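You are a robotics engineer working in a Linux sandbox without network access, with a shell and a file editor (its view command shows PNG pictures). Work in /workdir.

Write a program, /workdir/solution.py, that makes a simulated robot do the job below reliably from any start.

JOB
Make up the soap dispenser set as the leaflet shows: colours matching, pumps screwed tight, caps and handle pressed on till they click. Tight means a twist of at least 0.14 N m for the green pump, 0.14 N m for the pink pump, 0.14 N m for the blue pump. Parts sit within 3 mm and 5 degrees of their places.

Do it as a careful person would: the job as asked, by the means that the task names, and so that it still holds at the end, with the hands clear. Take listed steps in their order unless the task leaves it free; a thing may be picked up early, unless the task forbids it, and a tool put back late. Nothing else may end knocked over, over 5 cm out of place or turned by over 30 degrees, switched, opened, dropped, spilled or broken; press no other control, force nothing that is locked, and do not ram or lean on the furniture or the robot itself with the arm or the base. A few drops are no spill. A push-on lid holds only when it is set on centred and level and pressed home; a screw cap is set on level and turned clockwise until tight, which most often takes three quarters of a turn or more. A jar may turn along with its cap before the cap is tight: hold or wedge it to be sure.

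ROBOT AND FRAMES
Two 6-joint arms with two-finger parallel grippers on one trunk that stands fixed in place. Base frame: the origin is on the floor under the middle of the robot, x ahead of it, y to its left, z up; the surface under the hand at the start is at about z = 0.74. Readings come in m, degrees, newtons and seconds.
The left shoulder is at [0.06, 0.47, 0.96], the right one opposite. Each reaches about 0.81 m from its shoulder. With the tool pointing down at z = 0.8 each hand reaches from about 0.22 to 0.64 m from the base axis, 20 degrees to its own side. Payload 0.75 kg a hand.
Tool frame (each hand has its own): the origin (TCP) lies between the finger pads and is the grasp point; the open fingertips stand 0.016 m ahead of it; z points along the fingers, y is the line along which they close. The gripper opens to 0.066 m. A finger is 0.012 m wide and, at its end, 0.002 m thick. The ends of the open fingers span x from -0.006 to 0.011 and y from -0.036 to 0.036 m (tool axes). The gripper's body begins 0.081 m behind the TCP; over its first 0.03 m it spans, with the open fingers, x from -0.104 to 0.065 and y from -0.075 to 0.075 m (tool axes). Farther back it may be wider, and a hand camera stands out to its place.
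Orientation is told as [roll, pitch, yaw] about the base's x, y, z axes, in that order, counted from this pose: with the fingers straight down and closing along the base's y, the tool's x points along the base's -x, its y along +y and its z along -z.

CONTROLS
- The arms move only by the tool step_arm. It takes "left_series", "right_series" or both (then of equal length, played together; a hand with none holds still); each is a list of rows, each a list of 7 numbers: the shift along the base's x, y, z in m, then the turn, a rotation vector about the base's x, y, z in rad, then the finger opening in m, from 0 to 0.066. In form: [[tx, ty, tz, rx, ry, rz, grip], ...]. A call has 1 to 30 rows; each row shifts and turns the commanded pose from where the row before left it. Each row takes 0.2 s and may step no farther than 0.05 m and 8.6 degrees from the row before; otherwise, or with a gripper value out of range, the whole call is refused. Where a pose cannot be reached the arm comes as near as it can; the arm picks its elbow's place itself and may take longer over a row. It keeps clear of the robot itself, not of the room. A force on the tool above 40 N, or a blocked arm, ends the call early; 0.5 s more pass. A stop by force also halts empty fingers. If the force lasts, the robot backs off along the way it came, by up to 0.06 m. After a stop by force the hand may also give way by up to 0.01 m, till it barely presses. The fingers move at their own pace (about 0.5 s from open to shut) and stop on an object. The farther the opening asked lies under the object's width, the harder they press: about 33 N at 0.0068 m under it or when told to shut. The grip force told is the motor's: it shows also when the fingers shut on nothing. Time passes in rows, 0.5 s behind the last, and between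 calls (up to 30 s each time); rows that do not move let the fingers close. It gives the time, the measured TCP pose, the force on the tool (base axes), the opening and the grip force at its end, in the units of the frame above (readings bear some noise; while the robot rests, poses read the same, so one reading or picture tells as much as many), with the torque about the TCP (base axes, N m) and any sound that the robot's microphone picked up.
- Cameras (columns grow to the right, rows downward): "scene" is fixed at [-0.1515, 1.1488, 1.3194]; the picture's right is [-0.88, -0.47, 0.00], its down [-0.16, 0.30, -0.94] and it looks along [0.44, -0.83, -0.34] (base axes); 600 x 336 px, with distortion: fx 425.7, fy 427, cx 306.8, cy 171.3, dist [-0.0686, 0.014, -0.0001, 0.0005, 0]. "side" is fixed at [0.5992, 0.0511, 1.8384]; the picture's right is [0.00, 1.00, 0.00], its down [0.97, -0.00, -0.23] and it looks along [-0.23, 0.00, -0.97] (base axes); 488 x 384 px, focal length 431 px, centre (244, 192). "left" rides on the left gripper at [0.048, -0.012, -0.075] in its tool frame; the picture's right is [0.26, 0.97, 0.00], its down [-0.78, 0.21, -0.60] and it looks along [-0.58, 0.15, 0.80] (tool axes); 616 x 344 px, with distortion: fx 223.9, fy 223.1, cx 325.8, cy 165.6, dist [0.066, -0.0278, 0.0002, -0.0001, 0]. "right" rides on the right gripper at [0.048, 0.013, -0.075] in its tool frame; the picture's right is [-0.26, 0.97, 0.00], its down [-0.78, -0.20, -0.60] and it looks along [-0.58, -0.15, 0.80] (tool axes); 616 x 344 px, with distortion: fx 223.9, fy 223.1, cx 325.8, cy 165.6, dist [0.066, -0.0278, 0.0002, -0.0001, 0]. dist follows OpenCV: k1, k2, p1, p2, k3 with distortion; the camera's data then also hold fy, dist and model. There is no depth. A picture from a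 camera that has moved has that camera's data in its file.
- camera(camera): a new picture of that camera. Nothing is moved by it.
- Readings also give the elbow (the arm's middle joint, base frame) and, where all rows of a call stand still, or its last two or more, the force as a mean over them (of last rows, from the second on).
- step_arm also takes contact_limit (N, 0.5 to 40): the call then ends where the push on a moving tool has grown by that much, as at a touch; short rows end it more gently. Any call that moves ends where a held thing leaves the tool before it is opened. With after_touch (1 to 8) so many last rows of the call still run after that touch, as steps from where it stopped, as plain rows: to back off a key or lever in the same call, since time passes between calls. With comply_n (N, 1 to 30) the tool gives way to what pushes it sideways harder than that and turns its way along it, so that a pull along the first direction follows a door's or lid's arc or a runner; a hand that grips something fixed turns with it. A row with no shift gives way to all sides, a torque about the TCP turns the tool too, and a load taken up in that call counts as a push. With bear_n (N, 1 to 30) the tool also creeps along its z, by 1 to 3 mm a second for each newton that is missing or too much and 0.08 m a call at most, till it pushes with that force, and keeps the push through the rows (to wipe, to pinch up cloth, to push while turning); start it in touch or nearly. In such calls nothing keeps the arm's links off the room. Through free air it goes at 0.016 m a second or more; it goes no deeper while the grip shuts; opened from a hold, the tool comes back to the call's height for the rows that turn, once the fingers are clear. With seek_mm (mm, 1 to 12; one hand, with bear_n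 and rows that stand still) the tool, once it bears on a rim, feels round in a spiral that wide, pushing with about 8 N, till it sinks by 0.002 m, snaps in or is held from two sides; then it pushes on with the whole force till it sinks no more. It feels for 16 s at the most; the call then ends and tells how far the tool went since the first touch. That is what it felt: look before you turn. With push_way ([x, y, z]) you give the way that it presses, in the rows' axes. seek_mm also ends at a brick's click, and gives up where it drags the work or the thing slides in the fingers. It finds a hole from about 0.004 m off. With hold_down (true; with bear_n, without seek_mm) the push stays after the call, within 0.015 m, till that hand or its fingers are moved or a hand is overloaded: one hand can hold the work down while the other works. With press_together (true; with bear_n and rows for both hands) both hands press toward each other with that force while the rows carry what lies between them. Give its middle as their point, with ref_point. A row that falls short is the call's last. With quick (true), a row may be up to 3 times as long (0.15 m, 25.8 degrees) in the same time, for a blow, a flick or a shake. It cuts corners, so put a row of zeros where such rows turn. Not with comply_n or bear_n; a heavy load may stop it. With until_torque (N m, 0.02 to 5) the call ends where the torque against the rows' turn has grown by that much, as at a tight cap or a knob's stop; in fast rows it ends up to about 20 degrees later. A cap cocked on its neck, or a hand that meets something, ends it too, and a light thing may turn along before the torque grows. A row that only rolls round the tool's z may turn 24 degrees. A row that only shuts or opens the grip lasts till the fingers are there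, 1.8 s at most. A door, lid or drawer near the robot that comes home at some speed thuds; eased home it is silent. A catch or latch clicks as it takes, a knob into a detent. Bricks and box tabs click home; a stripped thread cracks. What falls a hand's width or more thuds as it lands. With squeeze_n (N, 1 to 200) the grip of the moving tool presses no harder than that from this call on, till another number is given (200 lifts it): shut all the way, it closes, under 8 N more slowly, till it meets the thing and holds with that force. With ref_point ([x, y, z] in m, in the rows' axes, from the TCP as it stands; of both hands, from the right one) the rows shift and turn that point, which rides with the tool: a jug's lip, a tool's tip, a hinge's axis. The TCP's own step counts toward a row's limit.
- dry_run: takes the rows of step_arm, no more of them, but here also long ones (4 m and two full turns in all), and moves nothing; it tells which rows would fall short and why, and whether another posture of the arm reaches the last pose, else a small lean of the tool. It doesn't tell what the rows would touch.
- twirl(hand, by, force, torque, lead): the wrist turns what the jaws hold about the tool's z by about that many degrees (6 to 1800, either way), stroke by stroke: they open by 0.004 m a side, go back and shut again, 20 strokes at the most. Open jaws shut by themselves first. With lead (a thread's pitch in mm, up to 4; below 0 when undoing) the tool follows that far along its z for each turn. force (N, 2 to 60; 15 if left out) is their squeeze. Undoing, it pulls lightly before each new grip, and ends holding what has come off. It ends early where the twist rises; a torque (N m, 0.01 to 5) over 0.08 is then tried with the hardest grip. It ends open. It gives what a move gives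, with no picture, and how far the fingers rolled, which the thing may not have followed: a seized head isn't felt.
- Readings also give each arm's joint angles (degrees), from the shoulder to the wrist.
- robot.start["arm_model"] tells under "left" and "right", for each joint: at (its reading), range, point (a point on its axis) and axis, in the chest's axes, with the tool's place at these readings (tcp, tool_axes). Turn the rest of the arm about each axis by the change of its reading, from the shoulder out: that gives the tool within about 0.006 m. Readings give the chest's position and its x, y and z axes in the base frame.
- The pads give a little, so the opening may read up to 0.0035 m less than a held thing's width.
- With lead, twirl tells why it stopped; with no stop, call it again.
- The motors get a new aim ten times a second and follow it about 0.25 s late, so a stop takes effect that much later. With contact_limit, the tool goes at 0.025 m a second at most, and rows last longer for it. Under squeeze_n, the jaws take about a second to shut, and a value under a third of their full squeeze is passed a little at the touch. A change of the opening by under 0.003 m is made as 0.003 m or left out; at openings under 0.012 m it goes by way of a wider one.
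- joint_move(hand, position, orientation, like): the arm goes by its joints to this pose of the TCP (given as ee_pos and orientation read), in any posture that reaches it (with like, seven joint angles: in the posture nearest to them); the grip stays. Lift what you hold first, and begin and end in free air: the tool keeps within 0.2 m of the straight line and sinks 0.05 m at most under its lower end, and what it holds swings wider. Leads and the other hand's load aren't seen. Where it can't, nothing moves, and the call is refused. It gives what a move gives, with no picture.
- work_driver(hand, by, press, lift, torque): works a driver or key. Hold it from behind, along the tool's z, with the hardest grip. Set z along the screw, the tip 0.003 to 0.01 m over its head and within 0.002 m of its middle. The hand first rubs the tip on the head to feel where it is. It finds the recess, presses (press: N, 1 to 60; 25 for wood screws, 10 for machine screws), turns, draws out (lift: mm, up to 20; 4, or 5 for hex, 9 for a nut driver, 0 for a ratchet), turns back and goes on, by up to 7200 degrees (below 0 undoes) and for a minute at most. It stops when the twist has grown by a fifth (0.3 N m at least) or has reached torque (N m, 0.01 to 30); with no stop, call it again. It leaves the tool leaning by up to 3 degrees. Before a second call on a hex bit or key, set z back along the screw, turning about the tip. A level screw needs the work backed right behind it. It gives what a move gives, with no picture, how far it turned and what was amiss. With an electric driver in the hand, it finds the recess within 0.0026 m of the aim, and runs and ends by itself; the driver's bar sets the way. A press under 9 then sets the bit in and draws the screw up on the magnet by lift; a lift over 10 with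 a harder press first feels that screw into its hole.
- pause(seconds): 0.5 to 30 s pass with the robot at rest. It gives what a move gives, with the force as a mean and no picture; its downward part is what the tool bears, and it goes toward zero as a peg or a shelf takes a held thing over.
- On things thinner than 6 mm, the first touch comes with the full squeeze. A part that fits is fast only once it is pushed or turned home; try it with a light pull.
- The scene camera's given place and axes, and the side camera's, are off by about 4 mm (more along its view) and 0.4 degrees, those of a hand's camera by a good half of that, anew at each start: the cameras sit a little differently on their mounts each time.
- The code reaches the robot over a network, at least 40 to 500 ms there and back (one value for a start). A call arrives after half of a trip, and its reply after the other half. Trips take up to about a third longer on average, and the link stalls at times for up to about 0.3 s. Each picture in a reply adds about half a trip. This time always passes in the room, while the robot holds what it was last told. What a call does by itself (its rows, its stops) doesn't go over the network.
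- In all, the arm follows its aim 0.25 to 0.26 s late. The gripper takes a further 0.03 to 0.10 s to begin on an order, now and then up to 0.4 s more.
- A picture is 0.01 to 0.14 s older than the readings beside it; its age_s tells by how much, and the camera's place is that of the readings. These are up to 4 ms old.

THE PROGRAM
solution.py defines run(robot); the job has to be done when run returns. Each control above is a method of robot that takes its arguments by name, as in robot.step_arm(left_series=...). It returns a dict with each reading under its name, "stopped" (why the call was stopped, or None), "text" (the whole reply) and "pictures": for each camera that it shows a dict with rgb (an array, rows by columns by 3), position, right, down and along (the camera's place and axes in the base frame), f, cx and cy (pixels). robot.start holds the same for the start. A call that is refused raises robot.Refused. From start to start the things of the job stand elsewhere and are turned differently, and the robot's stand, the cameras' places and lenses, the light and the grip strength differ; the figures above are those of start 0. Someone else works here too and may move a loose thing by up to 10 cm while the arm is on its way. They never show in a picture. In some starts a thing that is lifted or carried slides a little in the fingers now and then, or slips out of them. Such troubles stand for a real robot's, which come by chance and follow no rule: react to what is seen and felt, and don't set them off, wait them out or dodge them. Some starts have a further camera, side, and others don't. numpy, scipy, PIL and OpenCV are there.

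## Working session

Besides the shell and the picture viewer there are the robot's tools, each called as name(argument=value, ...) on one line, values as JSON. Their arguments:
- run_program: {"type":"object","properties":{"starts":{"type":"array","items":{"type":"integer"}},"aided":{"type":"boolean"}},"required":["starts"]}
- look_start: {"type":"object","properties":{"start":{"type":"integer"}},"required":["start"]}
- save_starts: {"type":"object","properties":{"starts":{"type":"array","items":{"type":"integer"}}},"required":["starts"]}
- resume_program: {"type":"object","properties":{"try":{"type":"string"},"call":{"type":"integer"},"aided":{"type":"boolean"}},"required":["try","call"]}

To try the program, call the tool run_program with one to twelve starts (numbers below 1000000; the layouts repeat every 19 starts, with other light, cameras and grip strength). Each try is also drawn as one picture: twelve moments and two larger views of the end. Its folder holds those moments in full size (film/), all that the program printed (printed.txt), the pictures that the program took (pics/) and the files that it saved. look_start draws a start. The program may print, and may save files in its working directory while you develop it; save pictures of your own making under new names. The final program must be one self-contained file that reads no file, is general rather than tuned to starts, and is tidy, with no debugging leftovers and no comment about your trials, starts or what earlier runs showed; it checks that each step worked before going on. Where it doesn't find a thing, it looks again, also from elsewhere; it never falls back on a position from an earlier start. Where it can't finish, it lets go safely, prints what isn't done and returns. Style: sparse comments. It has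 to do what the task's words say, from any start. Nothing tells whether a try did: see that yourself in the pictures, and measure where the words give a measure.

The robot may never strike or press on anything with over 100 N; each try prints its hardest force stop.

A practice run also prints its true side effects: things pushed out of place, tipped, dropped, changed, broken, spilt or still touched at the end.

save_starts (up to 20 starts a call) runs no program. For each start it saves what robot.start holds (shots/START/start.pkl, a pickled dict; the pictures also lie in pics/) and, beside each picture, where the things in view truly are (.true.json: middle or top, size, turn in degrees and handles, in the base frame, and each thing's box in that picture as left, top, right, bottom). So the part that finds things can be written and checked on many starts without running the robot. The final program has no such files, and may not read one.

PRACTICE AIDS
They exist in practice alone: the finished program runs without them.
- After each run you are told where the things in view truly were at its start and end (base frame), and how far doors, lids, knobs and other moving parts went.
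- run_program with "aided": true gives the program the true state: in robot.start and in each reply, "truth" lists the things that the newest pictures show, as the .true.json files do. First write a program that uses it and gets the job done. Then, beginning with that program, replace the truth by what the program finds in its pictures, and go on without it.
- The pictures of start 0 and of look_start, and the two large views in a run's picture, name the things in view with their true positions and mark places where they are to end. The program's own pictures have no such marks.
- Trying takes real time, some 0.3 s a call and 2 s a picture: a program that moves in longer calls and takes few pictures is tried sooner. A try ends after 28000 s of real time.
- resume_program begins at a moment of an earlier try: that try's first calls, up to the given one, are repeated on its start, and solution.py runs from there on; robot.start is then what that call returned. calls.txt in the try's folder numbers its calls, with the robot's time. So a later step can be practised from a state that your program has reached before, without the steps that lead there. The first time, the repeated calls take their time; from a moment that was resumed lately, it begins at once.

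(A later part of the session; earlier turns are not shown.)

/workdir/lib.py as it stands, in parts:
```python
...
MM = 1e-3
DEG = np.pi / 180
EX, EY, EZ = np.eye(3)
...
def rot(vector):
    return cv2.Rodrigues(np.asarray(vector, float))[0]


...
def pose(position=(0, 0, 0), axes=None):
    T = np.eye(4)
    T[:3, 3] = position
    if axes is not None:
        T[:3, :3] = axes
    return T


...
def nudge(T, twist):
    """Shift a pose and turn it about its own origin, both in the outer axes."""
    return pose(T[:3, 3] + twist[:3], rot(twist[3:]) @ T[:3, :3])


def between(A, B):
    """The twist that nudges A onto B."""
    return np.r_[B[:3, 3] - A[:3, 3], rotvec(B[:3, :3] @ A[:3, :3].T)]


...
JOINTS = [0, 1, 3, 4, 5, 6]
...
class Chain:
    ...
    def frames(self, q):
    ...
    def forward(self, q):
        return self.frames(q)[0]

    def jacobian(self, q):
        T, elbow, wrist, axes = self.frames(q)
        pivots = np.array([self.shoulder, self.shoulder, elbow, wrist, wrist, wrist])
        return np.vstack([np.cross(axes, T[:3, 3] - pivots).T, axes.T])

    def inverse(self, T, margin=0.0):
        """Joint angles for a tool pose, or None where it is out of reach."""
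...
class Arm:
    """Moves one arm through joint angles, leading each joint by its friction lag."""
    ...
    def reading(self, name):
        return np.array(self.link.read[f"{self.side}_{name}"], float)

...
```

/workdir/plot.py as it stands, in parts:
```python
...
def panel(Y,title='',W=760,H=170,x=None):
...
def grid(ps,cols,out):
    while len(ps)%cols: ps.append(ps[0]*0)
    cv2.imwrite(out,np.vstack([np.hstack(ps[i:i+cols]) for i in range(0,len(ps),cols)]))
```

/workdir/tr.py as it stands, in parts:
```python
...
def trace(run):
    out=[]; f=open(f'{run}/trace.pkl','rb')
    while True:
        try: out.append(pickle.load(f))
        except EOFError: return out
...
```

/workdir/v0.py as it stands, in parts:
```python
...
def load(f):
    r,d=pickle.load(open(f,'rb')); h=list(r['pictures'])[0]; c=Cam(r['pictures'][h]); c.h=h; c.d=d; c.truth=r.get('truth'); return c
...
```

View /workdir/m1.png

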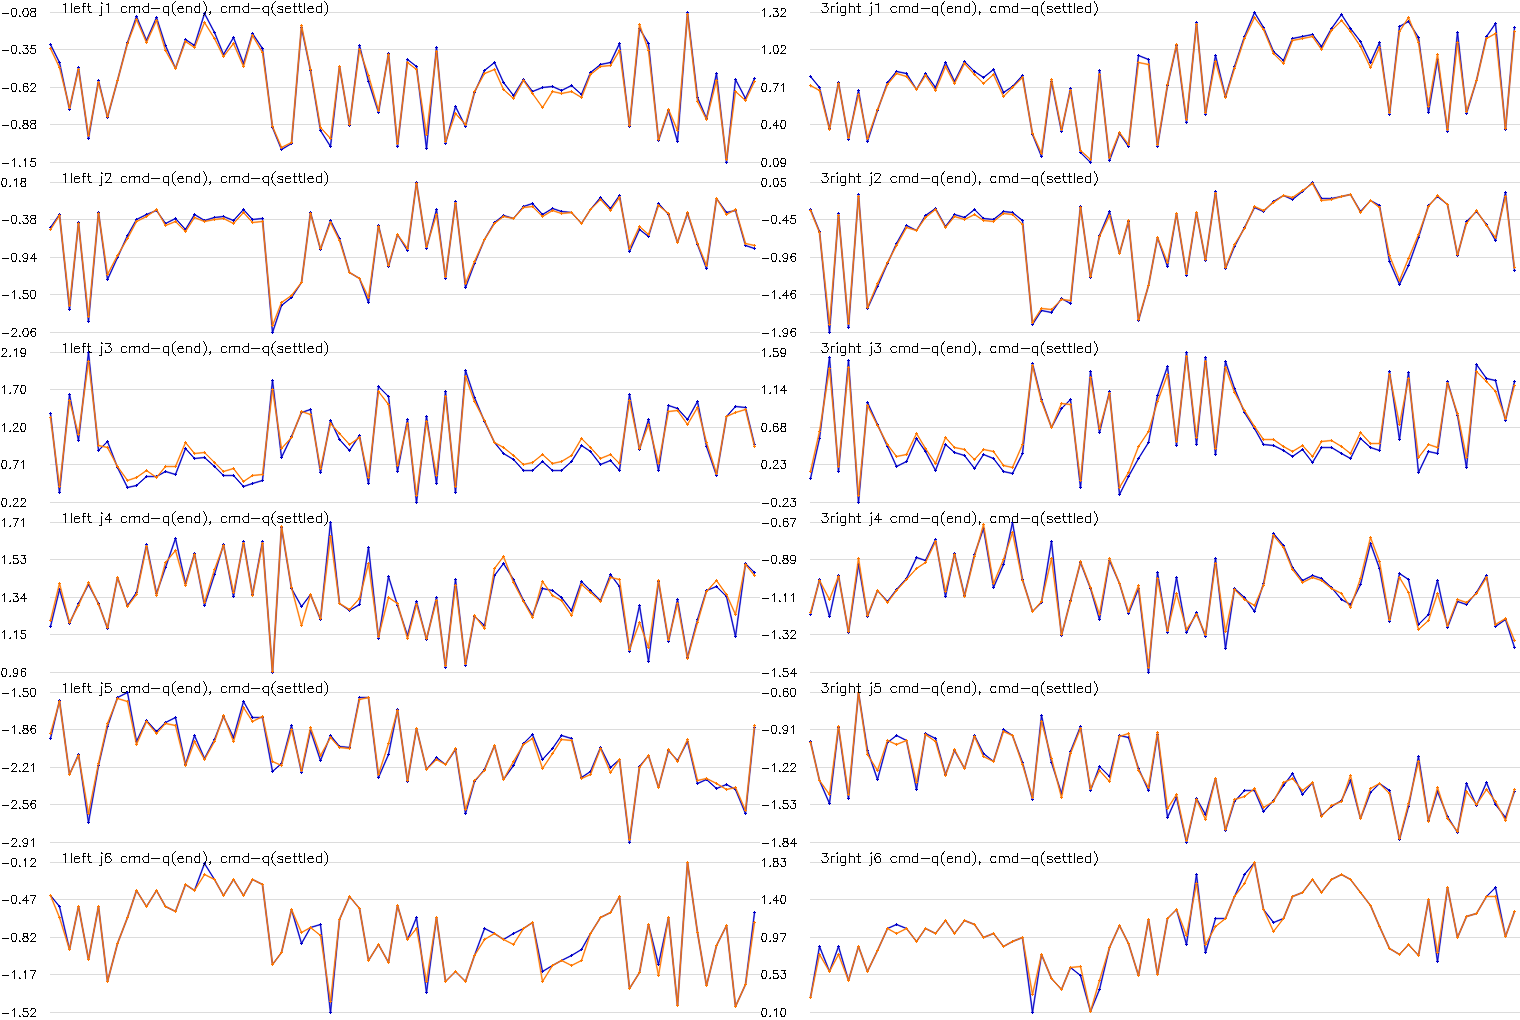

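```bash
cd /workdir && cat > t13.py <<'E'
from lib import *; from plot import *
from scipy.optimize import least_squares
ps=[]
for s,i in((1,0),(1,1),(3,0),(3,1)):
    model,log=pickle.load(open(f'runs/009_start{s}/id.pkl','rb')); h=('left','right')[i]
    class L: read=dict(log[0][2],arm_model=model)
    a=Arm(L,h); Q=[];C=[];P=[];E=[]
    for c,n,r1,r2 in log:
        L.read=r2; q=a.reading("joint angles")[JOINTS]*DEG*([-1,1,1,-1,1,-1] if i==0 else 1); E.append(between(a.chain.forward(q),a.read_pose)); Q.append(a.q); C.append(c[i]); P.append(a.read_pose)
    Q=np.array(Q)/DEG; C=np.array(C)/DEG
    print(s,h,'fk-read',np.std(E,0)*[1e3,1e3,1e3,57,57,57])
    def sim(p):
        w,k=p[:6],p[6]; lag=w*np.sign(C[0]-C[1]); out=[]
        for n in range(1,len(C)):
            d=C[n]-C[n-1]; l0=lag.copy()
            for _ in range(20):
                u=np.clip((1-lag*np.sign(d)/w)/2,1e-9,1); lag=np.clip(lag+d/20*u**k*p[7],-w,w)
            e=Q[n]-Q[n-1]-(d-(lag-l0))
            if log[n][1]<5 and log[n-1][1]<5: out.append(a.chain.jacobian(Q[n]*DEG)@e*DEG*[1e3,1e3,1e3,57*3,57*3,57*3])
        return np.array(out)
    r=least_squares(lambda p:sim(p).ravel(),[.3,.7,.6,.1,.1,.3,.2,.9],bounds=([.01]*6+[0,.5],[2]*7+[1]),diff_step=1e-2); o=sim(r.x); print('  ',r.x,o.std(0)/[1,1,1,3,3,3])
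    ps.append(panel(o[:,:3],'pred err')); ps.append(panel([between(a.chain.forward(c*DEG),p)[:3]*1e3 for c,p in zip(C,P)],'read-cmd'))
grid(ps,2,'m1.png')
E
python3 t13.py
```

```text
1 left fk-read [0.24 0.18 0.26 0.06 0.05 0.05]
   [0.24 0.56 0.41 0.09 0.12 0.32 0.22 1.  ] [0.95 0.73 1.11 0.21 0.23 0.13]
1 right fk-read [0.2  0.18 0.29 0.04 0.05 0.05]
   [0.27 0.57 0.34 0.12 0.02 0.21 0.12 1.  ] [0.88 0.66 1.44 0.22 0.24 0.15]
3 left fk-read [0.21 0.21 0.25 0.05 0.05 0.05]
   [0.22 0.56 0.38 0.1  0.06 0.23 0.38 1.  ] [0.58 0.69 1.03 0.25 0.23 0.16]
3 right fk-read [0.24 0.23 0.3  0.05 0.06 0.05]
   [0.27 0.6  0.49 0.1  0.14 0.24 0.16 1.  ] [0.57 0.58 0.98 0.19 0.22 0.16]
```

View /workdir/m1.png

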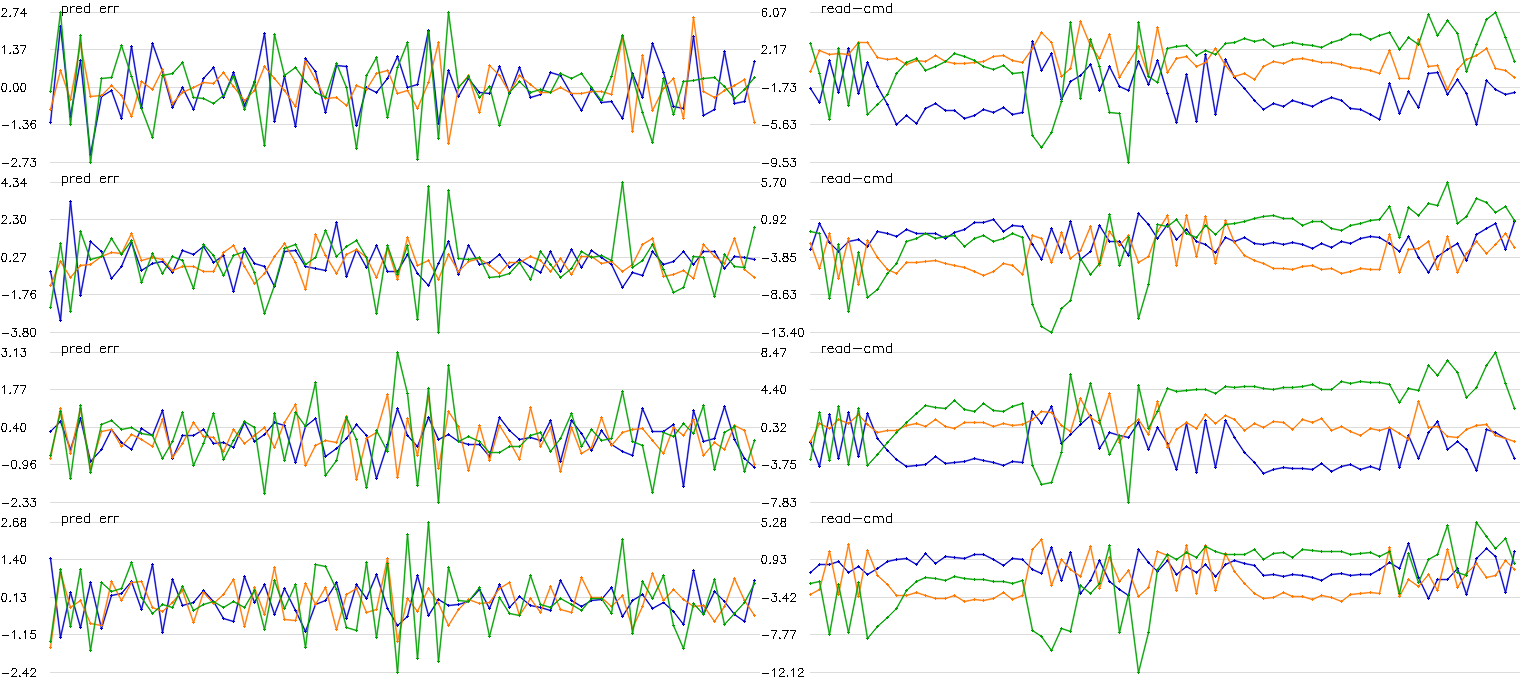

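```bash
cd /workdir && cat > t12.py <<'E'
from lib import *; from tr import *; from plot import *
from scipy.optimize import least_squares
st=pickle.load(open('shots/1/start.pkl','rb')); tr=trace('runs/007_start1')
class L: read=dict(st)
ps=[]
def levers(ch,q):
    T,el,wr,ax=ch.frames(q); piv=[ch.shoulder,ch.shoulder,el,wr,wr,wr]; ms=[((el+ch.shoulder)/2,.8,2),((el+wr)/2,.75,4),(wr+T[:3,2]*.08,.7,6)]
    return np.array([sum(np.cross(c-piv[i],-EZ*m*9.8)@ax[i] for c,m,k in ms if i<k) for i in range(6)])
for h in('left','right'):
    L.read=dict(st); a=Arm(L,h); C=a.read_pose; D=[]
    for n,name,arg,r in tr:
        L.read.update(r)
        if name=='step_arm' and h+'_series' in arg:
            path=[]
            for row in arg[h+'_series']: C=nudge(C,np.array(row[:6])); path.append(a.chain.inverse(C,-1))
            if 'reach' in r['text'] or r['stopped']: print(n,r['stopped']); break
            D.append((C,a.q,[p for p in path if p is not None],levers(a.chain,a.q)))
    def res(p):
        out=[]; lag=np.zeros(6); last=D[0][2][0]
        for C,q,path,tau in D:
            w=(p[12:18]+p[18:24]*abs(tau))*DEG
            for c in path: lag=np.clip(lag+c-last,-w,w); last=c
            qc=a.chain.inverse(pose(p[:3]*MM)@C@pose(axes=rot(p[3:6]*DEG)),-1)
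            out.append((qc-q-lag)/DEG+p[6:12]*tau if qc is not None else 0*q)
        return np.array(out)
    p0=np.r_[np.zeros(12),.25,.3,.3,.1,.1,.25,np.zeros(6)]
    r=least_squares(lambda p:np.r_[res(p).ravel(),(p-p0)*.02],p0+1e-3,loss='soft_l1',f_scale=.2); print(h,len(D),st[h+'_orientation'],r.x.reshape(4,6),res(r.x).std(0),np.mean([d[3] for d in D],0),sep='\n'); ps+=[panel(res(r.x)[:,:3]),panel(res(r.x)[:,3:])]
grid(ps,2,'m1.png')
E
python3 t12.py
```

```text
left
61
[1.1, 0.7, -0.2]
[[-1.01  1.09  8.29  1.09 -0.7  -0.08]
 [-0.    0.19  0.12  0.89  0.87  0.  ]
 [ 0.28  0.59  0.33  0.12  0.11  0.26]
 [ 0.    0.02  0.03 -0.55 -0.13  0.  ]]
[0.19 0.24 0.35 0.17 0.27 0.29]
[ 0.    5.6   2.97 -0.03  0.   -0.  ]
right
65
[-0.8, 0.7, 0.0]
[[-1.26 -1.26  7.84 -0.82 -0.62  0.01]
 [-0.    0.2   0.14  0.59  1.16 -0.  ]
 [ 0.33  0.4   0.18  0.11  0.02  0.21]
 [-0.    0.06  0.1  -0.41  0.79 -0.  ]]
[0.16 0.23 0.36 0.3  0.23 0.38]
[ 0.    5.35  2.81  0.05  0.01 -0.  ]
```

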